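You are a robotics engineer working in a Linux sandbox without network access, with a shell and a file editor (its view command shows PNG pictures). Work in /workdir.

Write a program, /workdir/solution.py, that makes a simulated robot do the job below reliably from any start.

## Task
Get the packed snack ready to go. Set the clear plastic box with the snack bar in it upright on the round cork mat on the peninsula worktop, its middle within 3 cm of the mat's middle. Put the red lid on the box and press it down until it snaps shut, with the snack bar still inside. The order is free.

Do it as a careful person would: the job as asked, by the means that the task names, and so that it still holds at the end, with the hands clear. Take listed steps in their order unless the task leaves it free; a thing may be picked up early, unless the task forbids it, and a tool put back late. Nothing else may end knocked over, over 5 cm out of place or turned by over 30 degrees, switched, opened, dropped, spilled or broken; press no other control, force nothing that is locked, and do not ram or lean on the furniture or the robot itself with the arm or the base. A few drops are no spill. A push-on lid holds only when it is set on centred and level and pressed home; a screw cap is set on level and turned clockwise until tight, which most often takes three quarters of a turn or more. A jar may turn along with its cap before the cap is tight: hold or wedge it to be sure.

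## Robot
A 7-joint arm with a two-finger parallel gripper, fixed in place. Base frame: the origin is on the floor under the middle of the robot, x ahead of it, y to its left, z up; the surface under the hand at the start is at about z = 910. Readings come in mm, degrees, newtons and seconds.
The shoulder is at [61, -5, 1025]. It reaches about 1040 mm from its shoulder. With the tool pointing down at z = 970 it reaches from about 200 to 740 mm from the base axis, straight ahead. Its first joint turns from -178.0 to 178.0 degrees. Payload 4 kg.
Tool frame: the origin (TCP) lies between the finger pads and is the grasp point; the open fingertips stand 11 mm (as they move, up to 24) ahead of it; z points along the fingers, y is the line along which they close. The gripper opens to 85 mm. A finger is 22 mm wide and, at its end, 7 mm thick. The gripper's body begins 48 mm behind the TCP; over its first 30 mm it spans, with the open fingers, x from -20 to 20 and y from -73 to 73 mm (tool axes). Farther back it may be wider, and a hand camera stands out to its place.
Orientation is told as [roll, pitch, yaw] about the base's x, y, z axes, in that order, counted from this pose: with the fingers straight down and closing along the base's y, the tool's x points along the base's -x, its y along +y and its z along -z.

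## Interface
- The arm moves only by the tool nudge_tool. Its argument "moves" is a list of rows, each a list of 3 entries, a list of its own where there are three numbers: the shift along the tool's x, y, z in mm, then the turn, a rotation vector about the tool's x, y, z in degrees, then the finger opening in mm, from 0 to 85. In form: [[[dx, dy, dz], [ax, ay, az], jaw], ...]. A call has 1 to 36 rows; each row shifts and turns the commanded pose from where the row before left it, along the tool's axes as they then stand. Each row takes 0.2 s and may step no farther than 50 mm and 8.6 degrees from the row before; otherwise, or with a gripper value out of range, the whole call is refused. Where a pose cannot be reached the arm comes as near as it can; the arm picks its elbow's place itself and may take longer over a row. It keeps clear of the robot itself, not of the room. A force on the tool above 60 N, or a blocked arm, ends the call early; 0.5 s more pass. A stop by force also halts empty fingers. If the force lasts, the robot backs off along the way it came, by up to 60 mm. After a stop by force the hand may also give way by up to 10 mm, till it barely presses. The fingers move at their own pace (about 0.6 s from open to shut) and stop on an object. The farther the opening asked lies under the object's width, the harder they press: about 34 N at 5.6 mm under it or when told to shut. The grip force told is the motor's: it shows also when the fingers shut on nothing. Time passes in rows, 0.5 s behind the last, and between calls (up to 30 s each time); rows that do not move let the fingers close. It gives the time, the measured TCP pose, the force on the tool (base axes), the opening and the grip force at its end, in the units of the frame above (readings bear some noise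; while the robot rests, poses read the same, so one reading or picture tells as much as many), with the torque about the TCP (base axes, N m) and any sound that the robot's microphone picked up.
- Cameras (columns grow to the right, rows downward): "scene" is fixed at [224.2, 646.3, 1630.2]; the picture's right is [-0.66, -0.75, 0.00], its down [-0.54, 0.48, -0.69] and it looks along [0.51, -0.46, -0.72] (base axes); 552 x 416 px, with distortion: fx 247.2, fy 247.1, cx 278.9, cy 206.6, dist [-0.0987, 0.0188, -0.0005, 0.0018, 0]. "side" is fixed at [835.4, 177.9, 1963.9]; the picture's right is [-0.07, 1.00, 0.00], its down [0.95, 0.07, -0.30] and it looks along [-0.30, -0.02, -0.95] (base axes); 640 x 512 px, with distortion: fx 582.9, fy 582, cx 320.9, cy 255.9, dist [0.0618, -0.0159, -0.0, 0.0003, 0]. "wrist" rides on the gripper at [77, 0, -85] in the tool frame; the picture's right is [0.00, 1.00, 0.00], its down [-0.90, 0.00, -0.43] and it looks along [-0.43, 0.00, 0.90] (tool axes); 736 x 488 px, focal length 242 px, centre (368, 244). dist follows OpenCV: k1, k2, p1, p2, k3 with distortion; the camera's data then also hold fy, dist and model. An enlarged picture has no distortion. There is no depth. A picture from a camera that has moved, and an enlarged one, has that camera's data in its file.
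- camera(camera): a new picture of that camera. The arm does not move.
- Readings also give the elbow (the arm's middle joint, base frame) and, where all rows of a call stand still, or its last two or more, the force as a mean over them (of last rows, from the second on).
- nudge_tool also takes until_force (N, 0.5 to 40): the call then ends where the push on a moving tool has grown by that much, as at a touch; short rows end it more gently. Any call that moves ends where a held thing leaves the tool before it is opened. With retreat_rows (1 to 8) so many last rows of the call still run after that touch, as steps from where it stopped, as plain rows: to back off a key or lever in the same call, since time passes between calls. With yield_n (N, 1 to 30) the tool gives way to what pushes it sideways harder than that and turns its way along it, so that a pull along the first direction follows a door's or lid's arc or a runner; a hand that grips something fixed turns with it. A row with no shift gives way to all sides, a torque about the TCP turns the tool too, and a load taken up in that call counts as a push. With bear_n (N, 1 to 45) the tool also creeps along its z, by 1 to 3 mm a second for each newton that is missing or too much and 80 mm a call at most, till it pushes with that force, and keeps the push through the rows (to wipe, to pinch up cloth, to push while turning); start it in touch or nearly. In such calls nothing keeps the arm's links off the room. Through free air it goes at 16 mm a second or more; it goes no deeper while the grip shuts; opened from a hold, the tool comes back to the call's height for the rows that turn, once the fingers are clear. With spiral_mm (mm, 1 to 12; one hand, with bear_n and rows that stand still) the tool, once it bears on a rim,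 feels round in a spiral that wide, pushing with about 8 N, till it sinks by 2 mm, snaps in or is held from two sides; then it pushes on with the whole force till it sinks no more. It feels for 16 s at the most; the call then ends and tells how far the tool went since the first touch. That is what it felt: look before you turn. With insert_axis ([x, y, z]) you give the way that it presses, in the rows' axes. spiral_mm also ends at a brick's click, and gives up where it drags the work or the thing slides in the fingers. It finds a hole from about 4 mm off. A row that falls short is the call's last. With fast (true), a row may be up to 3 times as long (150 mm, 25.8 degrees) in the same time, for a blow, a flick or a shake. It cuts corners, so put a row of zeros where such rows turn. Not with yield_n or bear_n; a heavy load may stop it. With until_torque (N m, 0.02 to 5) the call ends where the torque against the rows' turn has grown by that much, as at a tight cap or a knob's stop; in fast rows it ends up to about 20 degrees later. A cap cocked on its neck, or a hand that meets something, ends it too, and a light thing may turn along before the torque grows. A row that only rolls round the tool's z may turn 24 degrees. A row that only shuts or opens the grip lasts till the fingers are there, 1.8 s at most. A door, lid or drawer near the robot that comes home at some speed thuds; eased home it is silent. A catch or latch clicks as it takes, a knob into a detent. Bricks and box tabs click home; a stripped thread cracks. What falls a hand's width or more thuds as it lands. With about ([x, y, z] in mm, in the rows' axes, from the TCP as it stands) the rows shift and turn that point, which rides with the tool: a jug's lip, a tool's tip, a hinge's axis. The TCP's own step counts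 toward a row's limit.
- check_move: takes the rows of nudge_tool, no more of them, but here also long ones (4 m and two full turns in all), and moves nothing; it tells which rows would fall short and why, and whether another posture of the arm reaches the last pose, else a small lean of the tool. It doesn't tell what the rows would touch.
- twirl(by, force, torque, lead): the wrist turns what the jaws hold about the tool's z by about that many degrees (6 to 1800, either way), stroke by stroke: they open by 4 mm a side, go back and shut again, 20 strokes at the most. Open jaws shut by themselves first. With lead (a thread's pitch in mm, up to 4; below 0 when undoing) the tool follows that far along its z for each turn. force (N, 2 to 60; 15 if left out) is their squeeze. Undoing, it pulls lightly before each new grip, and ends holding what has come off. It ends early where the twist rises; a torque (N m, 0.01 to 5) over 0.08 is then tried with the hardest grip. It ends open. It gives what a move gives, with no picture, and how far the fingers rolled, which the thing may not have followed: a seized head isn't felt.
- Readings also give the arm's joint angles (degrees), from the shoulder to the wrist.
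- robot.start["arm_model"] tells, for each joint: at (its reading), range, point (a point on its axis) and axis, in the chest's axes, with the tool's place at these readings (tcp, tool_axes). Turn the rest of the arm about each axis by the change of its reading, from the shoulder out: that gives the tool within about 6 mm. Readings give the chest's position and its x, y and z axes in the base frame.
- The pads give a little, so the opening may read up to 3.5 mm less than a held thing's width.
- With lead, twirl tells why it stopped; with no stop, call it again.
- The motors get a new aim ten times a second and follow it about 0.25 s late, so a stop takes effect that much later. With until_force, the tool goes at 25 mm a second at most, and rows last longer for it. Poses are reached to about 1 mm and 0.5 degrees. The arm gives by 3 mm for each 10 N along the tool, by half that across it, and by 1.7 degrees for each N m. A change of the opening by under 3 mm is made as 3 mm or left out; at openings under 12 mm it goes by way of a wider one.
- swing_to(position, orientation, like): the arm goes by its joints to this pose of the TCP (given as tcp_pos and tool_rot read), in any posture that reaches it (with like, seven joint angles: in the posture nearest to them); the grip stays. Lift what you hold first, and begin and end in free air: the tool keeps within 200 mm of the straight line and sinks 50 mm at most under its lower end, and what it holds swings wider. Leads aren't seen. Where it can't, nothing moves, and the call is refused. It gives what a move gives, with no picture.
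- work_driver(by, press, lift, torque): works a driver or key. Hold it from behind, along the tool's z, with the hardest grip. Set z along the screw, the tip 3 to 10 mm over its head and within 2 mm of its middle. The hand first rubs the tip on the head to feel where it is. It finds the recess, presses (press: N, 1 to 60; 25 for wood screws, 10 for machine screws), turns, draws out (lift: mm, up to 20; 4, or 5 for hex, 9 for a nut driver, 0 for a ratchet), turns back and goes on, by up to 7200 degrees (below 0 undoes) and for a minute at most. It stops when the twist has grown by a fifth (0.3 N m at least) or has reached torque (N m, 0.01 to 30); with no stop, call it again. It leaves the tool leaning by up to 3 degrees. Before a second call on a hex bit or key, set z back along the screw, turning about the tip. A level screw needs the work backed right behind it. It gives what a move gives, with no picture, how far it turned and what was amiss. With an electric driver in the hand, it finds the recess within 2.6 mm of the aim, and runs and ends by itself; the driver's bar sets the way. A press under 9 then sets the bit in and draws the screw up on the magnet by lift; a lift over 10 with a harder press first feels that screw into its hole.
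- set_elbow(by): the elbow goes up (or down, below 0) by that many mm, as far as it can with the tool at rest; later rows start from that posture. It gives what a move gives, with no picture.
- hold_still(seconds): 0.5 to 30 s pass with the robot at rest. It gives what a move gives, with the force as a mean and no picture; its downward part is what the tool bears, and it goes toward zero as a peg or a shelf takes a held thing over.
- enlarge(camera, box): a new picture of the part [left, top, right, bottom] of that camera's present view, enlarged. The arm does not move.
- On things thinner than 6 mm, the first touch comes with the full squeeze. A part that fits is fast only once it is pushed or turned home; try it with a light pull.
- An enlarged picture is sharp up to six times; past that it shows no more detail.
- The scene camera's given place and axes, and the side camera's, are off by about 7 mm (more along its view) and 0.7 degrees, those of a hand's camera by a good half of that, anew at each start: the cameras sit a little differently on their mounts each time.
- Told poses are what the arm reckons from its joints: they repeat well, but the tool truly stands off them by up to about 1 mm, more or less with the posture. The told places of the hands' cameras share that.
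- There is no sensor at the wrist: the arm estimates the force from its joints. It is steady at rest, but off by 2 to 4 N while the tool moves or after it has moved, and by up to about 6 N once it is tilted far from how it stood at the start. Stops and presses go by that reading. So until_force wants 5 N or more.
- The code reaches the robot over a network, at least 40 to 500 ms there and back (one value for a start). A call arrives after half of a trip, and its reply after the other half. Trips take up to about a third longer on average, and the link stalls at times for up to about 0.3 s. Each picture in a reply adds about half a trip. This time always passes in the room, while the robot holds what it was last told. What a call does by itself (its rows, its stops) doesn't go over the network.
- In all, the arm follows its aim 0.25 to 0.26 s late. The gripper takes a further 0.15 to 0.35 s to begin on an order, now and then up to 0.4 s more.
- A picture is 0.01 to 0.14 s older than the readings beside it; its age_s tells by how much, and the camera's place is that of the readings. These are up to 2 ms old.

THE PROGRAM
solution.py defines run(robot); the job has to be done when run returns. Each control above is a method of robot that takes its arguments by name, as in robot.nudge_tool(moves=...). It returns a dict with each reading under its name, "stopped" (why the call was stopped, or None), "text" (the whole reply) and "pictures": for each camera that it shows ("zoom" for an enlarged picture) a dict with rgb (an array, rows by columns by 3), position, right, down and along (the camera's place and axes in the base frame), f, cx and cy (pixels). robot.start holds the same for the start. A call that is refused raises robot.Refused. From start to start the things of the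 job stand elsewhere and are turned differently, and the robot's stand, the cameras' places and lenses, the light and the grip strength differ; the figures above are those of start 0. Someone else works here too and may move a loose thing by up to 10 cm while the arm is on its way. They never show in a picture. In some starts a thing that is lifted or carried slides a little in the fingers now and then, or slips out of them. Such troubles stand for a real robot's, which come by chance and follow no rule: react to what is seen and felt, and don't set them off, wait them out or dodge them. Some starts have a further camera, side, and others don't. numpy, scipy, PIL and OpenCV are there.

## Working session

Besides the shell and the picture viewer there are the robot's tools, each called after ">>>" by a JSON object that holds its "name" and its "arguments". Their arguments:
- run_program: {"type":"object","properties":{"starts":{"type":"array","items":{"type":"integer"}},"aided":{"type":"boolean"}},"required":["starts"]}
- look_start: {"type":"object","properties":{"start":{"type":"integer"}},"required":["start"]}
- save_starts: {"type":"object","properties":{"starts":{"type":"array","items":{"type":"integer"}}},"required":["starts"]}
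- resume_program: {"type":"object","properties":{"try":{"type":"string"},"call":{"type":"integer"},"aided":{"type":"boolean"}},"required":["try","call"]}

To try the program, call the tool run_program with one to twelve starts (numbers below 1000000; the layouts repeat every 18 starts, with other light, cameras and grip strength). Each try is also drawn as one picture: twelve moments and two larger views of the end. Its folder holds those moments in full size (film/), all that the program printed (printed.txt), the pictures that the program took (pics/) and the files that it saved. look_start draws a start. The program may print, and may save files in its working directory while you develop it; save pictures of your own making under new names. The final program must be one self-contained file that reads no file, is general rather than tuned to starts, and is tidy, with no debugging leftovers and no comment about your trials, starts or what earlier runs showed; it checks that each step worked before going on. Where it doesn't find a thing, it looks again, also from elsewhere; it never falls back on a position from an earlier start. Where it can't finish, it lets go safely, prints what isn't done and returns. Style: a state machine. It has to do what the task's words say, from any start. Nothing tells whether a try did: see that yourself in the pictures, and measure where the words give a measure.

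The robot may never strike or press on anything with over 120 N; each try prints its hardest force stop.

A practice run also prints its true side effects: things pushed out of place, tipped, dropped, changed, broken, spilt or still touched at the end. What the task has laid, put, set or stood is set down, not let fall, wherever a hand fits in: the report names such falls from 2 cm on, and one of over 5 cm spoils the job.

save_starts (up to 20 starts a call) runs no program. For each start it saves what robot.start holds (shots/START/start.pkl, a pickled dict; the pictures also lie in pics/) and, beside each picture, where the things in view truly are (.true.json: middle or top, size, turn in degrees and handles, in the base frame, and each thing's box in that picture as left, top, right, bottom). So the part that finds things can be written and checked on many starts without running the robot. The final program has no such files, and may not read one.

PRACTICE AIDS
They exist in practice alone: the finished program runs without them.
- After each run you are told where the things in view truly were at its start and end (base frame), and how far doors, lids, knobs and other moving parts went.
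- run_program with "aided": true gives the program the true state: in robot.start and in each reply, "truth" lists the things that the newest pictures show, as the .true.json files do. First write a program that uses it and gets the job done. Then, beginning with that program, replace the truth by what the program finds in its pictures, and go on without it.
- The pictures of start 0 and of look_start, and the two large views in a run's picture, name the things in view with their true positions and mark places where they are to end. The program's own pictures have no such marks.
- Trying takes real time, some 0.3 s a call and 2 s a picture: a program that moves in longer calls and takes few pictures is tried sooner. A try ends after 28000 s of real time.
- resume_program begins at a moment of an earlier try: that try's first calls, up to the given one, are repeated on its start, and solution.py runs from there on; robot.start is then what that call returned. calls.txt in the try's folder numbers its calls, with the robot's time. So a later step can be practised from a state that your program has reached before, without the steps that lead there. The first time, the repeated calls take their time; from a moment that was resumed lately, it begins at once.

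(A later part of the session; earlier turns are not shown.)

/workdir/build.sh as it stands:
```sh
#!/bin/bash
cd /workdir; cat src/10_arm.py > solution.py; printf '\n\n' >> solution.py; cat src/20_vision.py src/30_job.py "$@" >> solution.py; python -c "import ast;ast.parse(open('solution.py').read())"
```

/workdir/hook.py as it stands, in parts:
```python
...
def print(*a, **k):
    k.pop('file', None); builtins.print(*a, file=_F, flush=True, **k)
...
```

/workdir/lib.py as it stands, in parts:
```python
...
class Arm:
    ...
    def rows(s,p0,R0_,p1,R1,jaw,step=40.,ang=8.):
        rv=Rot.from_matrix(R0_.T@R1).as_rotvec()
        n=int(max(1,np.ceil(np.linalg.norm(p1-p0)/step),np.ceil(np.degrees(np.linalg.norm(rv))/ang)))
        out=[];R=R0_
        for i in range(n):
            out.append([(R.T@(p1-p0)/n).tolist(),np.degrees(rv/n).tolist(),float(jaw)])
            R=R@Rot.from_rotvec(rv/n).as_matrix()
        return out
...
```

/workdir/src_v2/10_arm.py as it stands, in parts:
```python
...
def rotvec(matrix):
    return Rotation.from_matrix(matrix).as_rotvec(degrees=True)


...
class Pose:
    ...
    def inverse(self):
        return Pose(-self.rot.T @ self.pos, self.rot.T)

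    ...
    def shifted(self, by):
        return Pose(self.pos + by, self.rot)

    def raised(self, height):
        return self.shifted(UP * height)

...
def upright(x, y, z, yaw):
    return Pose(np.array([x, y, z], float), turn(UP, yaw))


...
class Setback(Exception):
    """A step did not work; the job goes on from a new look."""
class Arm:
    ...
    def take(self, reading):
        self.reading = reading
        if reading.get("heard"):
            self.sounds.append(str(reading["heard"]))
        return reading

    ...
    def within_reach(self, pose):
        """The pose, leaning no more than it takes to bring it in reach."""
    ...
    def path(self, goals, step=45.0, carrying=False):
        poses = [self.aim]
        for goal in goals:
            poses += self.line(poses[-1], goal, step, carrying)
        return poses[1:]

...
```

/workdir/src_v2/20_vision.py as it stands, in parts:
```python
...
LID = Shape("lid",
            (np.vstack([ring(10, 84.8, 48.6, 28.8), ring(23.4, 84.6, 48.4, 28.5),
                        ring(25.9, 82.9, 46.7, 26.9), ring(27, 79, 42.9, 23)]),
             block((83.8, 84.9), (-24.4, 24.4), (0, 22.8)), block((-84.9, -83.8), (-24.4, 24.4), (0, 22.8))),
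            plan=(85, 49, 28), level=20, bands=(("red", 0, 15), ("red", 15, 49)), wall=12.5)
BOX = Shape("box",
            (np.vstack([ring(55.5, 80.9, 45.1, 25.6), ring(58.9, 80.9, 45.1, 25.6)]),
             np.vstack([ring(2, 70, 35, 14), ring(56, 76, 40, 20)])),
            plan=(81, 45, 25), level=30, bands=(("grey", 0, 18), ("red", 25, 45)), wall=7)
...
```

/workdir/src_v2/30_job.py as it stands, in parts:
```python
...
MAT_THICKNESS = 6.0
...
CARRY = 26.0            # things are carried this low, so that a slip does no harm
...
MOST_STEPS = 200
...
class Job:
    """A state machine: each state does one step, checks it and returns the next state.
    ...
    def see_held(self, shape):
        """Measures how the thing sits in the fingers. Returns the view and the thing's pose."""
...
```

```bash
cd /workdir && cat src/30_job.py; cat hook.py
```

```text
# --------------------------------------------------------------------- job

MAT_THICKNESS = 6.0
CENTRED = 22.0          # the box is left where it is when it stands this near the mat's middle
SEATED = 47.0           # the foot of a lid that lies in its seat is no higher over the box's foot
CLEAR_OF_BOX = 70.0     # the foot of a lid that passes over the box
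RECESS = 23.0           # the floor of the lid's recess, over the lid's foot
CARRY = 26.0            # things are carried this low, so that a slip does no harm
BESIDE = 122.0          # from the box's middle to that of a lid waiting beside it
CRUISE = 135.0          # the TCP's height over the worktop at which the empty hand clears all
PAD_GIVE = 0.8          # how far a fingertip seems to sink into what it touches
LID_LEAN = 18.0         # the pads then meet both slopes of the lid's rim alike
FULL_PRESS = 50.0
MOST_SETBACKS = 16
MOST_STEPS = 200

# The lid's way into its seat, in the box's frame: x, y, foot height, dip of the +x end, dip of the pinched side.
# One tab goes down outside the box's rim and is drawn against it, then the pinched side likewise,
# so that the light box lines itself up before the opposite side comes down.
WAY_TO_SEAT = ((3.5, -2, 67, 3.5, 0), (3.5, -2, 61.5, 3.5, 0), (-2.2, -2, 61.5, 3.5, 0),
               (-1.2, -4, 57, 0, 5), (-1.2, -4, 51.5, 0, 5), (-1.2, 1.8, 51.5, 0, 5),
               (-1.2, 0.8, 44.5, 0, 1.5), (-1.2, 0.8, 33, 0, 1.5))

# How a lid may come to rest on the box or against it: x, y, z of its middle, its turns about x and y.
RESTING = ((0, -5, 66, 5, 0), (0, -68, 41, 43, 0), (0, -55, 46, 58, 0), (0, -68, 49, 88, 0),
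           (0, -25, 72, 0, 0), (-120, 0, 47, 0, -26))


def pinch(point, on_tool, lean, sideways, flipped):
    """The tool's pose in a thing's frame when it pinches the long side at -y, with on_tool at point."""
    rot = turn((0, 1, 0), sideways) @ turn((1, 0, 0), lean) @ TOOL_DOWN
    return Pose(np.array(point, float) - rot @ on_tool, rot @ turn(UP, 180 * flipped))


def box_pinch(lean, sideways=0.0, flipped=False):
    return pinch((0, -42, 57), (0, 0, 2), lean, sideways, flipped)


def lid_pinch(lean, sideways=0.0, flipped=False):
    """With a small lean the fingers take the rim by its slopes, with a large one from above and below."""
    y, wall = (-37, 12) if lean < 45 else (-32, 19)
    return pinch((0, y, RECESS), (0, wall / 2, tip_ahead(wall)), lean, sideways, flipped)


def apart(a, b):
    return np.linalg.norm(flat(a.pos - b.pos))


def gap(box, lid):
    """The clearance between the box and the lid, seen from above."""
    rim = ring(15, *LID.plan)
    between = [rim + share * (np.roll(rim, 1, axis=0) - rim) for share in (0, 0.25, 0.5, 0.75)]
    return -BOX.depth((box.inverse() @ lid).apply(np.vstack(between + [rim * 0]))).max()


def lid_stations(box):
    """The lid's poses low beside the box, high beside it, and over it."""
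    return [box @ upright(0, y, z, 0)
            for y, z in ((-BESIDE, CARRY - MAT_THICKNESS), (-BESIDE + 6, CLEAR_OF_BOX + 6), (0, CLEAR_OF_BOX))]


def either_way(pose):
    return pose, pose @ upright(0, 0, 0, 180)


def resting_poses(box):
    for askew, frame, (x, y, z, about_x, about_y) in itertools.product((0, 30, -30), either_way(box), RESTING):
        rot = turn(UP, askew) @ from_rotvec((about_x, about_y, 0))
        yield frame @ Pose(np.array([x, y, z]) - LID.level * rot[:, 2], rot)


class Job:
    """A state machine: each state does one step, checks it and returns the next state.

    A step that fails raises a Setback; the hand then lets go and the job goes on from a new survey."""

    def __init__(self, robot):
        self.arm = Arm(robot)
        self.eye = Eye(self.arm)
        self.worktop = 910.0
        self.worktop_felt = False
        self.mat = self.box = self.lid = None
        self.grip = None            # the tool's pose in the frame of what it holds
        self.first_grip = None      # the same when the fingers shut
        self.pressed_in_vain = False
        self.done = False

    def run(self):
        failures = (Setback, self.arm.robot.Refused)
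        state, setbacks = self.survey, 0
        for _ in range(MOST_STEPS):
            try:
                state = state()
            except failures as failure:
                print(f"{state.__name__}: {failure}")
                state, setbacks = self.let_go, setbacks + 1
            if state is None or setbacks > MOST_SETBACKS:
                break
        if not self.done:
            with contextlib.suppress(*failures):
                self.let_go()
        print(self.report())

    def report(self):
        if self.done:
            return f"Done: the box is shut and stands {apart(self.lid, self.mat):.0f} mm from the mat's middle."
        missing = [] if self.snapped else ["the lid is not snapped shut"]
        if self.box is None or apart(self.box, self.mat) > CENTRED:
            missing.insert(0, "the box is not on the mat's middle")
        return f"Not done: {' and '.join(missing) or 'the closed box did not pass its last check'}."

    # ---- what is known

    @property
    def snapped(self):
        return any("snap" in sound for sound in self.arm.sounds)

    @property
    def lid_raised(self):
        """Whether the lid rests on the box or leans on it."""
        return self.lid.apply((0, 0, LID.level))[2] > self.worktop + 37

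    def seated(self, lid, slack=0.0):
        return lid.tilt < 3.5 + slack and 33 - slack < lid.pos[2] - self.worktop < MAT_THICKNESS + SEATED + slack

    def ground(self, thing):
        """The thing stood upright on whatever is under it."""
        on_mat = apart(thing, self.mat) < MAT.plan[0]
        return upright(*thing.pos[:2], self.worktop + MAT_THICKNESS * on_mat, thing.yaw)

    def box_goal(self):
        """The box's pose on the mat: a long side to the robot, as squarely as the lid's way to it allows."""
        outward = self.arm.outward(self.mat.pos)
        towards_lid = np.sign(np.cross(outward, self.mat.pos - self.lid.pos)[2])
        goals = [self.ground(upright(*self.mat.pos, heading(outward) - 90 + askew * towards_lid))
                 for askew in range(0, 91, 15)]
        for goal, flipped in itertools.product(goals, (False, True)):
            stations = lid_stations(goal @ upright(0, -30, 0, 0))
            if self.arm.reaches(*(station @ lid_pinch(LID_LEAN, flipped=flipped) for station in stations)):
                return goal
        return goals[0]

    # ---- moving and looking

    def rise(self):
        if self.arm.aim.pos[2] < self.worktop + CRUISE - 1:
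            self.arm.move(self.arm.within_reach(self.arm.aim.at_height(self.worktop + CRUISE)), step=30)

    def travel(self, goal, jaw):
        """Takes the empty hand to a pose, over everything on the worktop."""
        self.rise()
        over = self.arm.within_reach(goal.at_height(max(goal.pos[2], self.worktop + CRUISE)))
        self.arm.move(over, goal, jaw=jaw)

    def view_of(self, thing, shape, distance, roll):
        self.travel(self.eye.viewpoint(thing.apply((0, 0, shape.level)), distance, roll), jaw=85)
        return self.eye.look()

    def without_lid(self, view):
        view.hide(LID.parts_at(self.lid), 5)
        return view

    def find(self, shape, view):
        """Finds a thing in the view, or else looks for it from other places."""
        def places():
            for camera in self.eye.fixed_cameras:
                yield from likely_places(self.eye.look(camera), shape, self.worktop, count=1)
            for x, y in ((550, 300), (550, -250), (650, 0), (420, 0)):
                yield upright(x, y, self.worktop, 0)

        pose = search(view, shape, self.worktop)
        for place in places() if pose is None else ():
            with contextlib.suppress(Setback):
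                pose = search(self.view_of(place, shape, 260, 0), shape, self.worktop)
            if pose is not None:
                break
        if pose is None:
            raise Setback(f"the {shape.name} is not to be seen")
        return pose

    # ---- gripping and carrying

    def has_room(self, tool, opening):
        """Whether the open hand keeps off the box and the worktop."""
        points = tool.apply(np.vstack(gripper_parts(opening)))
        by_box = self.box.inverse().apply(points)
        hits = (BOX.depth(by_box) > -7) & (by_box[:, 2] < 63)
        return not hits.any() and points[:, 2].min() > self.worktop + MAT_THICKNESS + 1

    def choose_grip(self, thing, pinch_of, leans, sideways, allowed=lambda tool: True):
        """The handiest pinch in reach: the thing's frame with the pinched side at -y, and the tool in it."""
        options = []
        for frame, flipped, lean, side in itertools.product(either_way(thing), (False, True), leans, sideways):
            grip = pinch_of(lean, side, flipped)
            tool = frame @ grip
            if self.arm.reaches(tool, tool.raised(CARRY)) and allowed(tool):
                roll = self.arm.lean_and_roll(tool)[1]
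                facing = frame.rot[:, 1] @ self.arm.outward(frame.pos)
                options.append((abs(lean - leans[0]) + 2 * abs(side) - 10 * facing + angle_between(tool.rot[:, 2], -UP)
                                + abs(roll) / 30 + abs(roll - self.arm.roll) / 100, frame, grip))
        if not options:
            raise Setback("no grip is in reach")
        return min(options, key=lambda option: option[0])[1:]

    def choose_lid_grip(self, lid, opening):
        leans = (LID_LEAN, 22, 26, 12, 6) if lid.tilt < 30 else (LID_LEAN, 26, 60)
        return self.choose_grip(lid, lid_pinch, leans, (0, 8, -8), lambda tool: self.has_room(tool, opening))

    def close_on(self, shape, grip):
        self.arm.grip(0)
        self.grip = self.first_grip = grip
        if not shape.wall - 4 < self.arm.width < shape.wall + 10:
            raise Setback(f"the fingers missed the {shape.name}'s wall")

    def release(self):
        self.arm.grip(min(self.arm.width + 26, 85))
        self.grip = None

    def see_held(self, shape):
        """Measures how the thing sits in the fingers. Returns the view and the thing's pose."""
        view = self.eye.look()
        for reaches in ((10, 5, 3), (25, 10, 3), (45, 20, 8, 3)):
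            sighting = fit([view], shape, self.arm.pose @ self.first_grip.inverse(),
                           PINCHED if shape is LID else LOOSE, reaches, about=self.first_grip.apply((0, 0, 22)))
            if sighting.support > 0.93:
                break
        if self.arm.width < shape.wall - 4 or not sighting.sure:
            raise Setback(f"the {shape.name} is not in the fingers as it should be")
        self.grip = sighting.pose.inverse() @ self.arm.pose
        return view, sighting.pose

    def lid_at(self, tool, z):
        """The tool's pose, in reach and at the height that puts the lowest point of the held lid at z."""
        for _ in range(2):
            tool = self.arm.within_reach(tool)
            tool = tool.raised(z - LID.lowest(tool @ self.grip.inverse()))
        return tool

    def route(self, goal):
        """The tool's way with the lid to a pose of it: low past the box where there is room, else over it."""
        lid, end = self.arm.aim @ self.grip.inverse(), goal @ self.grip
        room = np.clip(gap(self.box, lid) - 2, 0, 12)
        along = np.clip(goal.inverse().apply(lid.pos)[0], -190, 190)
        for tools in ([end], [end.shifted(along * goal.rot[:, 0]), end]) if lid.tilt < 20 else ():
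            path = self.arm.path(tools, carrying=True)
            if self.arm.reaches(*path) and all(gap(self.box, tool @ self.grip.inverse()) > room
                                               and self.has_room(tool, 12) for tool in path):
                return tools
        freed = self.arm.aim.shifted(10 * lid.rot[:, 2] + 6 * UP)
        level = Pose(freed.pos, from_rotvec(shortest_turn(lid.rot[:, 2], UP)) @ freed.rot)
        top = self.box.pos[2] + CLEAR_OF_BOX + 2
        return [freed, self.lid_at(level, top), self.lid_at(end, top), self.lid_at(end, goal.pos[2])]

    def pinch_raised_lid(self):
        """Pinches the lid by sight alone, as a touch would push it off the box."""
        lid, grip = self.choose_lid_grip(self.lid, 30)
        tool = lid.shifted(-lid.rot[:, 2]) @ grip
        above = self.arm.within_reach(tool.shifted(-25 * tool.rot[:, 2]))
        self.travel(above, jaw=30)
        if self.arm.feel(tool, step=5, force=9):
            raise Setback("the fingers met something on their way to the lid's rim")
        self.close_on(LID, grip)

    # ---- states

    def survey(self):
        """Looks over the worktop from high above."""
        self.rise()
        self.arm.grip(85)
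        self.arm.swing(self.arm.pose_for(np.array([440, 60, self.worktop + 370]), np.array([0, -22, 0]), 0))
        view = self.eye.look()
        self.mat = self.find(MAT, view).at_height(self.worktop)
        lid = search(view, LID, self.worktop)
        self.lid = lid or self.lid
        if self.box and (lid is None or self.lid_raised or gap(self.box, lid) < 15):
            self.lid = self.lid if lid else self.box.raised(SEATED)
            return self.inspect_lid
        self.lid = lid or self.find(LID, view)
        self.box = self.ground(self.find(BOX, self.without_lid(view)))
        return self.plan if self.worktop_felt else self.feel_worktop

    def feel_worktop(self):
        """Touches the mat lightly, so that all heights are known in the arm's own terms."""
        tool = self.arm.within_reach(self.arm.pose_for(self.mat.pos + UP * 70, np.zeros(3), 0))
        self.travel(tool, jaw=0)
        touched = self.arm.feel(tool.raised(-70), step=3)
        tips = self.arm.pose.apply(block((-11, 11), (-7, 7), (tip_ahead(0),)))
        felt = tips[:, 2].min() + PAD_GIVE - MAT_THICKNESS
        if not touched or abs(felt - self.worktop) > 12:
            raise Setback("the mat was not felt")
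        self.worktop, self.worktop_felt = felt, True
        return self.plan

    def plan(self):
        if apart(self.box, self.mat) <= CENTRED - 5:
            return self.measure_box
        return self.pick_box if gap(self.box_goal(), self.lid) > 12 else self.clear_mat

    def clear_mat(self):
        """Takes the lid off the place where the box is to go."""
        self.pick_lid()
        return self.put_lid_aside

    def pick_box(self):
        box, grip = self.choose_grip(self.box, box_pinch, (7, 10, 13, 16, 20), (0, 8, -8, 16, -16))
        self.travel(self.arm.within_reach((box @ grip).raised(55)), jaw=38)
        sighting = fit([self.without_lid(self.eye.look())], BOX, box, LEVEL)
        if not sighting.sure or apart(sighting.pose, box) > 25:
            raise Setback("the box is not where it was")
        tool = self.ground(sighting.pose) @ grip
        self.arm.move(self.arm.within_reach(tool.raised(40)))
        if self.arm.feel(tool.raised(20), tool, step=5, force=8):
            raise Setback("the fingers met something on their way to the box's wall")
        self.close_on(BOX, grip)
        self.arm.move(tool.raised(CARRY + 2), step=15)
        return self.place_box

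    def place_box(self):
        self.see_held(BOX)
        goal = self.box_goal()
        self.arm.move(self.arm.within_reach((goal @ self.grip).raised(CARRY + 2 - MAT_THICKNESS)), step=35, carrying=True)
        self.see_held(BOX)
        tool = self.arm.within_reach(goal @ self.grip)
        if not self.arm.feel(tool.raised(15), tool.raised(-25)):
            raise Setback("the box did not come down on the mat")
        self.release()
        self.box = goal
        return self.measure_box

    def measure_box(self):
        """Measures the box closely from three sides, which also shows how the camera sits on the hand."""
        first = np.copysign(90, self.arm.roll)
        views = [self.without_lid(self.view_of(self.box, BOX, distance, roll))
                 for distance, roll in ((130, first), (190, 0), (130, -first))]
        box = fit(views[-1:], BOX, self.box, LEVEL)
        if not box.sure:
            raise Setback("the box is not where it was")
        self.box = self.eye.calibrate(views, BOX, self.ground(box.pose))
        mat = fit(views[1:2], MAT, self.mat, LEVEL)
        if not mat.sure:
            raise Setback("the mat is not where it was")
        self.mat = mat.pose.at_height(self.worktop)
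        if not shows_bar(views[1], self.box):
            raise Setback("the snack bar is not in the box")
        return self.plan if apart(self.box, self.mat) > CENTRED else self.pick_lid

    def pick_lid(self):
        """Pinches the lid's low rim, with one finger felt down to the floor of its recess."""
        lid, grip = self.choose_lid_grip(self.ground(self.lid), 44)
        self.travel(self.arm.within_reach((lid @ grip).raised(70)), jaw=44)
        sighting = fit([self.eye.look()], LID, lid, LOOSE)
        if not sighting.sure or apart(sighting.pose, lid) > 25:
            raise Setback("the lid is not where it was")
        lid = sighting.pose
        self.arm.move((lid @ grip).raised(12), step=30)
        touched = self.arm.feel((lid @ grip).raised(-22), step=2.5, force=5)
        half = self.arm.width / 2
        tips = (lid.inverse() @ self.arm.pose).apply(block((-11, 11), (-half, half), (tip_ahead(self.arm.width),)))
        off = tips[np.argsort(tips[:, 1])[2:], 2].min() - RECESS
        if not touched or abs(off) > 6:
            raise Setback("the finger is not in the lid's recess")
        tool = lid.raised(off) @ grip
        self.arm.move(tool)
        self.close_on(LID, grip)
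        self.arm.move(tool.raised(CARRY), step=13)
        return self.bring_lid

    def bring_lid(self):
        """Takes the lid beside the box, sees that the box has not moved, and lifts the lid over it."""
        self.see_held(LID)
        ways = [(box, self.route(lid_stations(box)[0])) for box in either_way(self.box)
                if self.arm.reaches(*(station @ self.grip for station in lid_stations(box)))]
        if not ways:
            raise Setback("the box is out of reach with this grip on the lid")
        self.box, tools = min(ways, key=lambda way: len(self.arm.path(way[1])) + 4 * len(way[1]))
        self.arm.move(*tools, carrying=True)
        view, self.lid = self.see_held(LID)
        box = fit([self.without_lid(view)], BOX, self.box, STANDING, (60, 25, 10, 4))
        if box.support < 0.5 or apart(box.pose, self.box) > 10:
            raise Setback("the box is not where it was")
        self.arm.move(*(station @ self.grip for station in lid_stations(self.box)[1:]), step=35, carrying=True)
        return self.seat_lid

    def seat_lid(self):
        self.see_held(LID)
        way = [adjusted(self.box, (x, y, z, side, end, 0), about=(0, 0, 10)) @ self.grip
               for x, y, z, end, side in WAY_TO_SEAT]
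        if not self.arm.feel(*way[:-2], step=3, force=9):
            self.arm.feel(*way[-2:], step=3, force=5)
        _, self.lid = self.see_held(LID)
        if not self.snapped and not self.seated(self.lid, slack=3):
            print("seat_lid: the lid does not go into its seat")
            return self.put_lid_aside
        self.release()
        self.pressed_in_vain = False
        return self.inspect_lid

    def inspect_lid(self):
        """Measures from two sides how the lid rests on the box or by it."""
        first = np.copysign(70, self.arm.roll)
        views = [self.view_of(self.lid, LID, 150, roll) for roll in (first, -first)]
        self.lid = best_fit(views, LID, [self.lid, *resting_poses(self.box)], self.worktop) or self.find(LID, views[1])
        if self.snapped:
            return self.check_result
        if not self.lid_raised:
            self.box = self.ground(self.find(BOX, self.without_lid(views[1])))
            return self.plan
        return self.press_lid if self.seated(self.lid) and not self.pressed_in_vain else self.lift_lid_off

    def lift_lid_off(self):
        self.pinch_raised_lid()
        return self.put_lid_aside

    def put_lid_aside(self):
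        """Takes the lid to a place clear of the box, and of where the box is to go."""
        goal = self.box if apart(self.box, self.mat) <= CENTRED else self.box_goal()
        goal = max(either_way(goal), key=lambda frame: frame.rot[:, 1] @ self.arm.outward(frame.pos))
        lid = self.arm.aim @ self.grip.inverse()
        for x, y in ((0, -BESIDE - 8), (205, -40), (-205, -40), (260, 0), (-260, 0)):
            place = max(either_way(self.ground(goal @ upright(x, y, 0, 0))), key=lambda p: p.rot[:, 0] @ lid.rot[:, 0])
            tool = self.lid_at(place @ self.grip, place.pos[2] + 5)
            if min(gap(self.box, place), gap(goal, place)) > 20 and self.has_room(tool, 44):
                break
        self.arm.move(*self.route(place.raised(CARRY - MAT_THICKNESS)), step=30, carrying=True)
        return self.let_go

    def press_lid(self):
        """Presses on the lid's middle, a little harder each time, until it snaps."""
        middle = self.lid.apply((0, 0, RECESS))
        rot = self.arm.within_reach(self.arm.pose_for(middle + UP * 45, np.zeros(3), self.arm.roll)).rot
        tool = Pose(middle - rot[:, 2] * tip_ahead(0), rot)
        self.travel(tool.raised(20), jaw=0)
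        if not self.arm.feel(tool.raised(-12), step=3):
            raise Setback("the lid was not felt")
        touch = self.arm.aim
        for depth in range(4, 60, 4):
            if self.snapped or self.arm.force[2] > FULL_PRESS or self.arm.follow([touch.raised(-depth)], pressing=True):
                break
        self.arm.move(touch.raised(15), step=15)
        self.pressed_in_vain = not self.snapped
        return self.check_result if self.snapped else self.inspect_lid

    def check_result(self):
        """With the hand clear, sees that the closed box stands upright on the mat's middle."""
        view = self.view_of(self.lid, LID, 200, 0)
        lid, mat = fit([view], LID, self.lid, LOOSE), fit([view], MAT, self.mat, LEVEL)
        if not (lid.sure and mat.sure and self.seated(lid.pose, slack=3)):
            raise Setback("the closed box is not as it should be")
        self.lid, self.box, self.mat = lid.pose, self.ground(lid.pose), mat.pose.at_height(self.worktop)
        self.done = apart(self.box, self.mat) < CENTRED + 4
        return None if self.done else self.centre_closed_box

    def centre_closed_box(self):
        self.pinch_raised_lid()
        shift, tool = flat(self.mat.pos - self.lid.pos), self.arm.aim
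        self.arm.move(tool.raised(16), self.arm.within_reach(tool.raised(16).shifted(shift)), step=16)
        return self.let_go

    def let_go(self):
        """Sets down what the hand holds, opens it and takes it clear."""
        holding, self.grip = self.grip is not None and self.arm.width > 3, None
        if holding:
            self.arm.feel(self.arm.aim.at_height(self.worktop + 30))
        self.arm.grip(min(self.arm.width + 26, 85) if holding else max(self.arm.jaw, 12))
        self.rise()
        return self.survey


def run(robot):
    Job(robot).run()


# ---- DEV HOOK
import pickle, time, traceback, sys
np.set_printoptions(suppress=True, precision=1, linewidth=200)
_LOG = []; _SEQ = []
import builtins
_F = open('log.txt', 'w')
def print(*a, **k):
    k.pop('file', None); builtins.print(*a, file=_F, flush=True, **k)
class _Spy:
    def __init__(s, r): s._r = r; s.start = r.start; s.Refused = r.Refused; s.n = 0; s.truth = {}
    def __getattr__(s, name):
        f = getattr(s._r, name)
        def call(**kw):
            r = f(**kw); s.n += 1
            tr = ''
            for t in r.get('truth', []):
                key = (t['centre'], t['yaw'], t['tilt'])
                if s.truth.get(t['name']) != key:
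                    s.truth[t['name']] = key; tr += ' | %s %s y%s t%s z%s' % (t['name'][:8], t['centre'], t['yaw'], t['tilt'], t['foot_top_z'])
            extra = [k for k in r if k.startswith('out of') or k.startswith('fell')]
            if name == 'camera': print('   #%d camera' % s.n, [k for k in r if k not in ('truth','pictures','text','stopped')] or '', tr); r0 = r; r = dict(_job.arm.reading, **r)
            else: print('   #%d %s t%.1f %s q%s w%.1f Fz%.1f %s %s %s%s' % (s.n, name[:5], r['time_s'], r['tcp_pos'], np.round(r['joint angles']).astype(int), r['width'], r['contact_force'][2], (r['stopped'] or '')[:60], r.get('heard', ''), extra or '', tr))
            if name == 'camera': _LOG.append(dict(n=s.n, cam=kw['camera'], tcp_pos=r['tcp_pos'], tool_rot=r['tool_rot'], width=r['width'], truth=r.get('truth'), mount=(_job.eye.mount.pos, _job.eye.mount.rot)))
            return r
        return call
_fit = fit
def fit(views, shape, pose, spread, *a, **k):
    r = _fit(views, shape, pose, spread, *a, **k)
    n = {id(LID): 'lid', id(BOX): 'box', id(MAT): 'mat'}.get(id(shape), '?')
    print('      fit %s[%d] %s sup %.2f vis %.2f -> %s yaw %.1f tilt %.1f' % (n, len(views), sys._getframe(1).f_code.co_name, r.support, r.visible, r.pose.apply([0, 0, {'lid': 18.5, 'box': 30.5}.get(n, 3)]), r.pose.yaw, r.pose.tilt))
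    if k.get('calibrate'):
        d = CAMERA_MOUNT.inverse() @ views[0].mount; print('      mount', d.pos, rotvec(d.rot))
    return r
def _traced(name):
    f = getattr(Job, name)
    def g(self, *a, **k):
        _SEQ.append(name); print('==', name); return f(self, *a, **k)
    g.__name__ = name; setattr(Job, name, g)
_src = [n for n in Job.__dict__]
for _n in _src[_src.index('survey'):]:
    if callable(Job.__dict__[_n]): _traced(_n)
_held = Job.see_held
def _see_held(self, shape):
    before = self.grip; r = _held(self, shape); d = before @ self.grip.inverse()
    print('      in hand change', d.pos, rotvec(d.rot)); return r
Job.see_held = _see_held
def run(robot):
    global _job
    _job = Job(_Spy(robot))
    try: _job.run()
    except Exception: print(traceback.format_exc()); builtins.print('CRASH')
    builtins.print('done' if _job.done else 'NOT DONE')
    print('worktop', _job.worktop, _job.report())
    pickle.dump(_LOG, open('log.pkl', 'wb'))
```

```bash
cd /workdir && cat x3.py; echo ------; cat rs.py; echo ------; cat mv.py; echo -----; cat sv.py; ls runs | tail -15; ls runs/022_start18
```

```text
# drop the lid on purpose at a point of its way, the first few times
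import random
_rnd = None; _drops = 0
_seat = Job.seat_lid
def _maybe_drop(self, goals, **k):
    global _rnd, _drops
    _rnd = _rnd or random.Random(int(self.arm.robot.start['tcp_pos'][0] * 10) + _SEED)
    if _drops >= _NDROPS: return
    _drops += 1
    y = _rnd.uniform(-60, -8); x = _rnd.uniform(-4, 4); tilt = _rnd.choice((0, 0, 6, -6))
    lid = adjusted(self.box, (x, y, CLEAR_OF_BOX + 6 * -y / 116 + abs(tilt), tilt, 0, _rnd.uniform(-2, 2)))
    print('DROP at y %.0f x %.0f tilt %d' % (y, x, tilt))
    if _rnd.random() < 0.5:
        poses = self.arm.path(goals, 35, True); cut = len(poses) - _rnd.choice((2, 3, 4, 5)); rows = []
        for i, pose in enumerate(poses):
            step = self.arm.aim.inverse() @ pose; rows.append([step.pos.tolist(), rotvec(step.rot).tolist(), 0 if i < cut else 30]); self.arm.aim = pose
        self.arm.take(self.arm.robot.nudge_tool(moves=rows)); self.arm.aim = self.arm.pose; print('moving', len(poses) - cut)
    else: _move(self.arm, goals[0], lid @ self.grip, **k)
    self.arm.grip(30); self.arm.grip(0)
    raise Setback('dropped on purpose')
_move = Arm.move
def _mv(self, *goals, **k):
    if sys._getframe(1).f_code.co_name == 'bring_lid' and k.get('step') == 35: _maybe_drop(_job, goals, **k)
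    return _move(self, *goals, **k)
Arm.move = _mv
_SEED = 2; _NDROPS = 4
------
import sys,glob,re
pat=sys.argv[1]; lvl=sys.argv[2] if len(sys.argv)>2 else ''
ab=dict(survey='S',feel_worktop='f',plan='',clear_mat='CLEAR',pick_box='B',place_box='b',measure_box='m',pick_lid='L',bring_lid='l',seat_lid='s',inspect_lid='i',lift_lid_off='OFF',put_lid_aside='aside',press_lid='P',check_result='c',centre_closed_box='CENTRE',let_go='g')
for d in sorted(glob.glob(f'runs/{pat}_start*'),key=lambda x:int(x.split('start')[1])):
    L=open(d+'/log.txt').read().splitlines(); out=''; lid=''
    for l in L:
        m=re.search(r'\| lid \[[^\]]*\] y\S+ t(\S+) z\[([\d.]+), ([\d.]+)\]',l)
        if m: lid='t%s z%d-%d'%(m.group(1),float(m.group(2))-910,float(m.group(3))-910)
        if l.startswith('== '):
            n=l[3:]; out+=' '+ab.get(n,n)
            if n=='survey' and len(out)>4: out+='(%s)'%lid
        elif l.startswith('      fit'):
            m=re.search(r'fit (\w+)\[\d\] (\w+) sup ([\d.]+)',l)
            if float(m.group(3))<0.85 and m.group(2) not in('search','bring_lid','best_fit','<listcomp>'): out+=' <%s %s>'%(m.group(1),m.group(3))
        elif 'in hand change' in l:
            x=[abs(float(a)) for a in re.findall(r'-?\d+\.\d*',l)]
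            if max(x[3:])>5: out+=' ~%d°'%max(x[3:])
        elif l.startswith('   #') or l.startswith('      mount') or l.startswith('Done') or l.startswith('Not done'): pass
        elif l.startswith('  ') or l.startswith('Traceback'): pass
        elif l.strip(): out+=' ['+l.split(': ',1)[-1].replace('the ','').replace('thing slipped out of fingers','SLIP').replace('dropped on purpose','')[:70]+']'
    out=re.sub(r'( g S\([^)]*\) [^()]*?\])(\1)+',r'\1...',out).replace('DROP at y','D').replace(' tilt ',' t').replace('S(t0 z16-33)','S')
    print(d.split('/')[1],out.replace('[]','').replace('  ',' ').replace('box is shut and stands ','OK ').replace(" from mat's middle.",''))
------
import sys,glob,re,numpy as np
for pat in sys.argv[1:]:
  for d in sorted(glob.glob(f'runs/{pat}_start*'),key=lambda x:int(x.split('start')[1])):
    import os
    f=d+'/log.txt' if os.path.exists(d+'/log.txt') else d+'/printed.txt'
    last={}; wprev=85; st=''
    for l in open(f):
        if l.startswith('=='): st=l.strip()
        m=re.search(r' w([\d.]+) ',l); w=float(m.group(1)) if m else wprev
        for name,c in re.findall(r'\| ([a-z ]+?) \[([^\]]*)\]',l):
            c=np.array(eval(c))
            if name in last and np.linalg.norm(c-last[name])>8 and name!='snack ba' and not (2<w<20 or 2<wprev<20): print(d,st,l[:22],name,last[name],'->',c)
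            last[name]=c
        wprev=w
-----
# show views: sv.py run n1 n2 ... ; crops around the lid
exec(open('dev.py').read())
import re
ims=[]
for a in sys.argv[1:]:
    run,ns=a.split(':'); V=load(run)
    for n in ns.split(','):
        v=V[int(n)]; t=[t for k,t in v.truth.items() if 'lid' in k or 'box' in k][-1]
        c=v.project(np.array(t['centre'])).astype(int); im=cv2.copyMakeBorder(v.rgb[...,::-1].clip(0,255).astype('uint8'),200,200,200,200,0)
        c=np.clip(c,0,(735,487)); im=im[c[1]+20:c[1]+380,c[0]:c[0]+400].copy(); cv2.putText(im,run[4:]+' #'+n,(5,15),0,0.5,(0,255,0),1); ims.append(im)
while len(ims)%4: ims.append(ims[0]*0)
cv2.imwrite('o.png',np.vstack([np.hstack(ims[i:i+4]) for i in range(0,len(ims),4)]))
021_start17
021_start3
021_start4
022_start18
022_start20
022_start23
022_start24
022_start25
022_start26
022_start27
022_start28
022_start29
022_start30
022_start31
022_start32
calls.txt
film
film.png
log.pkl
log.txt
pics
printed.txt
solution.py
```

```bash
cd /workdir && python - <<'E'
import re
p='src/30_job.py'; s=open(p).read()
s=s.replace('''        failures = (Setback, self.arm.robot.Refused)
        state, setbacks = self.survey, 0
        for _ in range(MOST_STEPS):
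            try:
                state = state()
            except failures as failure:
''','''        state, setbacks = self.survey, 0
        for _ in range(MOST_STEPS):
            try:
                state = state()
            except Exception as failure:    # a setback, a refused call, or anything unforeseen
''').replace("with contextlib.suppress(*failures):","with contextlib.suppress(Exception):")
open(p,'w').write(s)
p='hook.py'; s=open(p).read()
s=s.replace('''        _SEQ.append(name); print('==', name); return f(self, *a, **k)
''','''        _SEQ.append(name); print('==', name)
        try: return f(self, *a, **k)
        except Setback: raise
        except Exception: print(traceback.format_exc()); builtins.print('EXC in', name); raise
''')
open(p,'w').write(s)
E
cat > x4.py <<'E'
# wrong beliefs (as if things had been moved), once each
import random
_rnd = None; _used = set()
def _R(self):
    global _rnd
    _rnd = _rnd or random.Random(int(self.arm.robot.start['tcp_pos'][0] * 10) + 1); return _rnd
def _off(self, p, lo=40, hi=100, yaw=25):
    r = _R(self); a = r.uniform(0, 6.283); d = r.uniform(lo, hi); w = r.uniform(-yaw, yaw)
    print('SHIFT %.0f dir %.0f yaw %.0f' % (d, np.degrees(a), w))
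    return upright(p.pos[0] + d * np.cos(a), p.pos[1] + d * np.sin(a), p.pos[2], p.yaw + w)
def _before(name, what):
    f = getattr(Job, name)
    def g(self):
        if name not in _used:
            _used.add(name); setattr(self, what, _off(self, getattr(self, what)))
        return f(self)
    g.__name__ = name; setattr(Job, name, g)
_before('pick_box', 'box'); _before('place_box', 'mat'); _before('pick_lid', 'lid'); _before('bring_lid', 'box')
E
./build.sh hook.py x4.py
```

```text
(no output)
```

>>> {"name": "run_program", "arguments": {"starts": [33,34,35,36,37,38,39,40], "aided": true}}

```text
start 33: the program ran to its end; ended at 203 s after 116 calls; force stops 0; side effects: none; picture: runs/023_start33/film.png
truly, at the start (base frame, mm): food box middle [613.0, 310.0, 940.0], turned 90.0 degrees; round place mat middle [755.0, -51.0, 913.0], turned 30.0 degrees; snack bar middle [613.0, 310.0, 924.0], turned 90.0 degrees
truly, at the end (base frame, mm): food box middle [756.0, -49.0, 946.0], turned 86.0 degrees; round place mat middle [755.0, -51.0, 913.0], turned 30.0 degrees; lid middle [756.0, -49.0, 975.0], turned 86.0 degrees; snack bar middle [764.0, -50.0, 930.0], turned 86.0 degrees
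done

start 34: the program ran to its end; ended at 218 s after 116 calls; force stops 0; side effects: none; picture: runs/023_start34/film.png
truly, at the start (base frame, mm): food box middle [510.0, 368.0, 940.0], turned 90.0 degrees; round place mat middle [689.0, 24.0, 913.0], turned 110.0 degrees; lid middle [510.0, -252.0, 928.0], turned 90.0 degrees
truly, at the end (base frame, mm): food box middle [691.0, 26.0, 946.0], turned 92.0 degrees; round place mat middle [689.0, 24.0, 913.0], turned 110.0 degrees; lid middle [691.0, 26.0, 975.0], turned 92.0 degrees; snack bar middle [691.0, 26.0, 930.0], turned 92.0 degrees
done

start 35: the program ran to its end; ended at 184 s after 117 calls; force stops 0; side effects: none; picture: runs/023_start35/film.png
truly, at the start (base frame, mm): food box middle [504.0, 310.0, 940.0], turned 90.0 degrees; round place mat middle [629.0, -1.0, 913.0], turned -7.0 degrees; lid middle [504.0, -310.0, 928.0], turned 90.0 degrees
truly, at the end (base frame, mm): food box middle [633.0, 2.0, 946.0], turned 90.0 degrees; round place mat middle [629.0, -1.0, 913.0], turned -7.0 degrees; lid middle [633.0, 2.0, 975.0], turned 90.0 degrees; snack bar middle [633.0, 1.0, 930.0], turned 90.0 degrees
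done

start 36: the program ran to its end; ended at 203 s after 116 calls; force stops 0; side effects: none; picture: runs/023_start36/film.png
truly, at the start (base frame, mm): food box middle [560.0, 473.0, 940.0], turned 90.0 degrees; round place mat middle [594.0, 120.0, 913.0], turned 141.0 degrees; lid middle [560.0, -147.0, 928.0], turned 90.0 degrees
truly, at the end (base frame, mm): food box middle [598.0, 123.0, 946.0], turned 102.0 degrees; round place mat middle [594.0, 120.0, 913.0], turned 141.0 degrees; lid middle [598.0, 123.0, 975.0], turned 102.0 degrees; snack bar middle [598.0, 123.0, 930.0], turned 102.0 degrees
done

start 37: the program ran to its end; ended at 310 s after 164 calls; force stops 0; side effects: none; picture: runs/023_start37/film.png
truly, at the start (base frame, mm): food box middle [510.0, 396.0, 940.0], turned 90.0 degrees; round place mat middle [673.0, 46.0, 913.0], turned 26.0 degrees; snack bar middle [510.0, 396.0, 924.0], turned 90.0 degrees
truly, at the end (base frame, mm): food box middle [675.0, 47.0, 946.0], turned 95.0 degrees; round place mat middle [673.0, 46.0, 913.0], turned 26.0 degrees; lid middle [675.0, 47.0, 975.0], turned 95.0 degrees; snack bar middle [670.0, 43.0, 930.0], turned 95.0 degrees
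done

start 38: the program ran to its end; ended at 298 s after 155 calls; force stops 0; side effects: none; picture: runs/023_start38/film.png
truly, at the start (base frame, mm): food box middle [544.0, 310.0, 940.0], turned 90.0 degrees; round place mat middle [577.0, 0.0, 913.0], turned 168.0 degrees; lid middle [544.0, -310.0, 928.0], turned 90.0 degrees
truly, at the end (base frame, mm): food box middle [581.0, 0.0, 946.0], turned 90.0 degrees; round place mat middle [577.0, 0.0, 913.0], turned 168.0 degrees; lid middle [581.0, 0.0, 975.0], turned 90.0 degrees; snack bar middle [580.0, 0.0, 930.0], turned 90.0 degrees
done

start 39: the program ran to its end; ended at 250 s after 117 calls; force stops 0; side effects: none; picture: runs/023_start39/film.png
truly, at the start (base frame, mm): food box middle [560.0, 465.0, 940.0], turned 90.0 degrees; round place mat middle [618.0, 133.0, 913.0], turned -174.0 degrees; snack bar middle [560.0, 465.0, 924.0], turned 90.0 degrees
truly, at the end (base frame, mm): food box middle [621.0, 137.0, 946.0], turned 104.0 degrees; round place mat middle [618.0, 133.0, 913.0], turned -174.0 degrees; lid middle [621.0, 137.0, 975.0], turned 104.0 degrees; snack bar middle [619.0, 136.0, 930.0], turned 104.0 degrees
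done

start 40: the program ran to its end; ended at 198 s after 116 calls; force stops 0; side effects: none; picture: runs/023_start40/film.png
truly, at the start (base frame, mm): food box middle [748.0, 310.0, 940.0], turned 90.0 degrees; round place mat middle [689.0, -42.0, 913.0], turned -20.0 degrees; lid middle [748.0, -310.0, 928.0], turned 90.0 degrees
truly, at the end (base frame, mm): food box middle [690.0, -41.0, 946.0], turned 87.0 degrees; round place mat middle [689.0, -42.0, 913.0], turned -20.0 degrees; lid middle [690.0, -41.0, 975.0], turned 87.0 degrees; snack bar middle [691.0, -41.0, 930.0], turned 87.0 degrees
done
```

```bash
cd /workdir && python rs.py 023; python mv.py 023
```

```text
023_start33  S f [SHIFT 90 dir 226 yaw 3] B <box 0.00> [box is not where it was] g S(t0 z10-27) B [SHIFT 57 dir 79 yaw 17] b <box 0.46> ~11° <box 0.49> m B b m [SHIFT 96 dir 105 yaw -1] L <lid 0.13> [lid is not where it was] g S(t0 z10-27) m L [SHIFT 70 dir 115 yaw 20] l ~5° [box is not where it was] g S(t2 z10-33) m L l s i P c [OK 1 mm]
023_start34  S f [SHIFT 79 dir 148 yaw 6] B <box 0.00> [box is not where it was] g S(t0 z10-27) B [SHIFT 71 dir 126 yaw 15] b m B b m [SHIFT 46 dir 250 yaw -16] L <lid 0.32> [lid is not where it was] g S(t0 z10-27) m L [SHIFT 49 dir 138 yaw 19] l [box is not where it was] g S m L l ~7° s i P c [OK 3 mm]
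023_start35  S f [SHIFT 87 dir 339 yaw -23] B <box 0.06> [box is not where it was] g S(t0 z10-27) B [SHIFT 62 dir 115 yaw 19] b m B b m [SHIFT 91 dir 247 yaw -3] L <lid 0.00> [lid is not where it was] g S(t0 z10-27) m L [SHIFT 42 dir 226 yaw 10] l [box is not where it was] g S m L l ~7° s i P c [OK 3 mm]
023_start36  S f [SHIFT 63 dir 332 yaw -19] B <box 0.18> [box is not where it was] g S(t0 z10-27) B [SHIFT 57 dir 63 yaw 21] b m B b m [SHIFT 44 dir 278 yaw -22] L <lid 0.59> [lid is not where it was] g S(t0 z10-27) m L [SHIFT 47 dir 242 yaw 25] l ~6° [box is not where it was] g S(t9 z6-42) m L l s i P c [OK 4 mm]
023_start37  S f [SHIFT 90 dir 3 yaw -12] B <box 0.09> [box is not where it was] g S(t0 z10-27) B [SHIFT 99 dir 355 yaw -10] b m <mat 0.04> [mat is not where it was] g S(t0 z10-27) B b m [SHIFT 56 dir 17 yaw -4] L <lid 0.15> [lid is not where it was] g S(t0 z10-27) m L [SHIFT 96 dir 301 yaw -21] l [box is not where it was] g S CLEAR L aside g S B b m L [SLIP] g S m L l s i P c [OK 1 mm]
023_start38  S f [SHIFT 89 dir 146 yaw -22] B <box 0.00> [box is not where it was] g S(t0 z10-27) B [SHIFT 92 dir 152 yaw 12] b m <mat 0.04> [mat is not where it was] g S(t0 z10-27) B b m [SHIFT 75 dir 12 yaw 5] L <lid 0.00> [lid is not where it was] g S(t0 z10-27) m L [SHIFT 47 dir 135 yaw 9] l [box is not where it was] g S m L l [SLIP] g S(t10 z55-88) i OFF aside g S m L l s i P c [OK 2 mm]
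023_start39  S f [SHIFT 45 dir 182 yaw 24] B <box 0.11> [box is not where it was] g S(t0 z10-27) B [SHIFT 58 dir 89 yaw 7] b m B b m [SHIFT 92 dir 122 yaw -13] L <lid 0.00> [lid is not where it was] g S(t0 z10-27) m L [SHIFT 47 dir 256 yaw -14] l [box is not where it was] g S m L l s i P c [OK 3 mm]
023_start40  S f [SHIFT 66 dir 159 yaw 4] B <box 0.00> [box is not where it was] g S(t0 z10-27) B [SHIFT 42 dir 4 yaw 19] b m B b m [SHIFT 69 dir 150 yaw -6] L <lid 0.00> [lid is not where it was] g S(t0 z10-27) m L [SHIFT 56 dir 123 yaw -21] l [box is not where it was] g S(t2 z10-33) m L l s i P c [OK 1 mm]
```

```bash
cd /workdir && cat > x5.py <<'E'
# box dropped once on its way; first searches blind; first press weak; box shut off-centre
import random
_rnd = None; _used = set()
def _R(self):
    global _rnd
    _rnd = _rnd or random.Random(int(self.arm.robot.start['tcp_pos'][0] * 10) + 5); return _rnd
_search = search
def search(view, shape, z):
    key = 'search' + shape.name
    n = sum(k.startswith(key) for k in _used)
    if n < (2 if shape is LID else 1): _used.add(key + str(n)); print('BLIND', shape.name); return None
    return _search(view, shape, z)
_place = Job.place_box
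def place_box(self):
    if 'drop' not in _used:
        _used.add('drop'); self.see_held(BOX); goal = self.box_goal()
        poses = self.arm.path([self.arm.within_reach((goal @ self.grip).raised(CARRY + 2 - MAT_THICKNESS))], 35, True)
        cut = int(len(poses) * _R(self).uniform(0.05, 0.6)); rows = []
        for i, pose in enumerate(poses[:cut + 4]):
            step = self.arm.aim.inverse() @ pose; rows.append([step.pos.tolist(), rotvec(step.rot).tolist(), 0 if i < cut else 30]); self.arm.aim = pose
        self.arm.take(self.arm.robot.nudge_tool(moves=rows)); self.arm.aim = self.arm.pose; self.arm.jaw = 30.0
        raise Setback('box dropped at %d of %d' % (cut, len(poses)))
    return _place(self)
Job.place_box = place_box
_press = Job.press_lid
def press_lid(self):
    global FULL_PRESS
    FULL_PRESS = 50.0 if 'press' in _used else 3.0; _used.add('press')
    return _press(self)
Job.press_lid = press_lid
_goal = Job.box_goal
CENTRED = 75.0
def box_goal(self):
    global _OFF
    if 'off' not in _used:
        _used.add('off'); a = _R(self).uniform(0, 6.283); _OFF = 45 * np.array([np.cos(a), np.sin(a), 0])
    return _goal(self).shifted(_OFF)
Job.box_goal = box_goal
_check = Job.check_result
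def check_result(self):
    global CENTRED
    CENTRED = 22.0; return _check(self)
Job.check_result = check_result
E
./build.sh hook.py x5.py
```

```text
(no output)
```

>>> {"name": "run_program", "arguments": {"starts": [41,42,43,44,45,46,47,48], "aided": true}}

```text
start 41: the program ran to its end; ended at 430 s after 197 calls; force stops 0; side effects: none; picture: runs/024_start41/film.png
truly, at the start (base frame, mm): food box middle [560.0, 318.0, 940.0], turned 90.0 degrees; round place mat middle [750.0, -82.0, 913.0], turned 100.0 degrees; snack bar middle [560.0, 318.0, 924.0], turned 90.0 degrees
truly, at the end (base frame, mm): food box middle [750.0, -82.0, 946.0], turned 84.0 degrees; round place mat middle [751.0, -82.0, 913.0], turned 99.0 degrees; lid middle [750.0, -82.0, 975.0], turned 84.0 degrees; snack bar middle [756.0, -83.0, 930.0], turned 84.0 degrees
done

start 42: the program ran to its end; ended at 234 s after 140 calls; force stops 0; side effects: none; picture: runs/024_start42/film.png
truly, at the start (base frame, mm): food box middle [536.0, 360.0, 940.0], turned 90.0 degrees; round place mat middle [463.0, 13.0, 913.0], turned 94.0 degrees; lid middle [536.0, -260.0, 928.0], turned 90.0 degrees
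truly, at the end (base frame, mm): food box middle [462.0, 11.0, 946.0], turned 108.0 degrees; round place mat middle [463.0, 12.0, 913.0], turned 94.0 degrees; lid middle [462.0, 11.0, 975.0], turned 108.0 degrees; snack bar middle [472.0, 8.0, 930.0], turned 101.0 degrees
done

start 43: the program ran to its end; ended at 305 s after 138 calls; force stops 0; side effects: none; picture: runs/024_start43/film.png
truly, at the start (base frame, mm): food box middle [460.0, 369.0, 940.0], turned 90.0 degrees; round place mat middle [610.0, 30.0, 913.0], turned -168.0 degrees; snack bar middle [460.0, 369.0, 924.0], turned 90.0 degrees; apple middle [700.0, 409.0, 943.0], turned 90.0 degrees
truly, at the end (base frame, mm): food box middle [549.0, 228.0, 945.0], turned 113.0 degrees; round place mat middle [610.0, 30.0, 913.0], turned -168.0 degrees; snack bar middle [547.0, 232.0, 928.0], turned 116.0 degrees; apple middle [700.0, 409.0, 943.0], turned 90.0 degrees
NOT DONE

start 44: the program ran to its end; ended at 248 s after 140 calls; force stops 0; side effects: none; picture: runs/024_start44/film.png
truly, at the start (base frame, mm): food box middle [577.0, 260.0, 940.0], turned 90.0 degrees; round place mat middle [661.0, -80.0, 913.0], turned -119.0 degrees; snack bar middle [577.0, 260.0, 924.0], turned 90.0 degrees
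truly, at the end (base frame, mm): food box middle [661.0, -79.0, 946.0], turned 84.0 degrees; round place mat middle [661.0, -80.0, 913.0], turned -119.0 degrees; lid middle [661.0, -79.0, 975.0], turned 84.0 degrees; snack bar middle [669.0, -79.0, 930.0], turned 85.0 degrees
done

start 45: the program ran to its end; ended at 240 s after 140 calls; force stops 0; side effects: none; picture: runs/024_start45/film.png
truly, at the start (base frame, mm): food box middle [510.0, 505.0, 940.0], turned 90.0 degrees; round place mat middle [599.0, 154.0, 913.0], turned -81.0 degrees; lid middle [510.0, -115.0, 928.0], turned 90.0 degrees
truly, at the end (base frame, mm): food box middle [600.0, 155.0, 946.0], turned 106.0 degrees; round place mat middle [599.0, 154.0, 913.0], turned -81.0 degrees; lid middle [600.0, 155.0, 975.0], turned 106.0 degrees; snack bar middle [610.0, 151.0, 930.0], turned 98.0 degrees
done

start 46: the program ran to its end; ended at 225 s after 139 calls; force stops 0; side effects: none; picture: runs/024_start46/film.png
truly, at the start (base frame, mm): food box middle [460.0, 499.0, 940.0], turned 90.0 degrees; round place mat middle [504.0, 142.0, 913.0], turned 112.0 degrees
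truly, at the end (base frame, mm): food box middle [506.0, 142.0, 946.0], turned 108.0 degrees; round place mat middle [504.0, 143.0, 913.0], turned 112.0 degrees; lid middle [506.0, 142.0, 975.0], turned 108.0 degrees; snack bar middle [507.0, 138.0, 930.0], turned 107.0 degrees
done

start 47: the program ran to its end; ended at 800 s after 462 calls; force stops 0; side effects: none; picture: runs/024_start47/film.png
truly, at the start (base frame, mm): food box middle [460.0, 351.0, 940.0], turned 90.0 degrees; round place mat middle [626.0, -54.0, 913.0], turned 87.0 degrees; snack bar middle [460.0, 351.0, 924.0], turned 90.0 degrees; lid middle [460.0, -269.0, 928.0], turned 90.0 degrees
truly, at the end (base frame, mm): food box middle [629.0, -54.0, 946.0], turned 83.0 degrees; round place mat middle [627.0, -54.0, 913.0], turned 87.0 degrees; lid middle [629.0, -54.0, 975.0], turned 83.0 degrees; snack bar middle [631.0, -50.0, 930.0], turned 87.0 degrees
done

start 48: the program ran to its end; ended at 335 s after 182 calls; force stops 0; side effects: none; picture: runs/024_start48/film.png
truly, at the start (base frame, mm): food box middle [460.0, 492.0, 940.0], turned 90.0 degrees; round place mat middle [530.0, 138.0, 913.0], turned -114.0 degrees; lid middle [460.0, -128.0, 928.0], turned 90.0 degrees
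truly, at the end (base frame, mm): food box middle [532.0, 137.0, 946.0], turned 106.0 degrees; round place mat middle [530.0, 138.0, 913.0], turned -114.0 degrees; lid middle [532.0, 137.0, 975.0], turned 106.0 degrees; snack bar middle [539.0, 142.0, 930.0], turned 109.0 degrees
done
```

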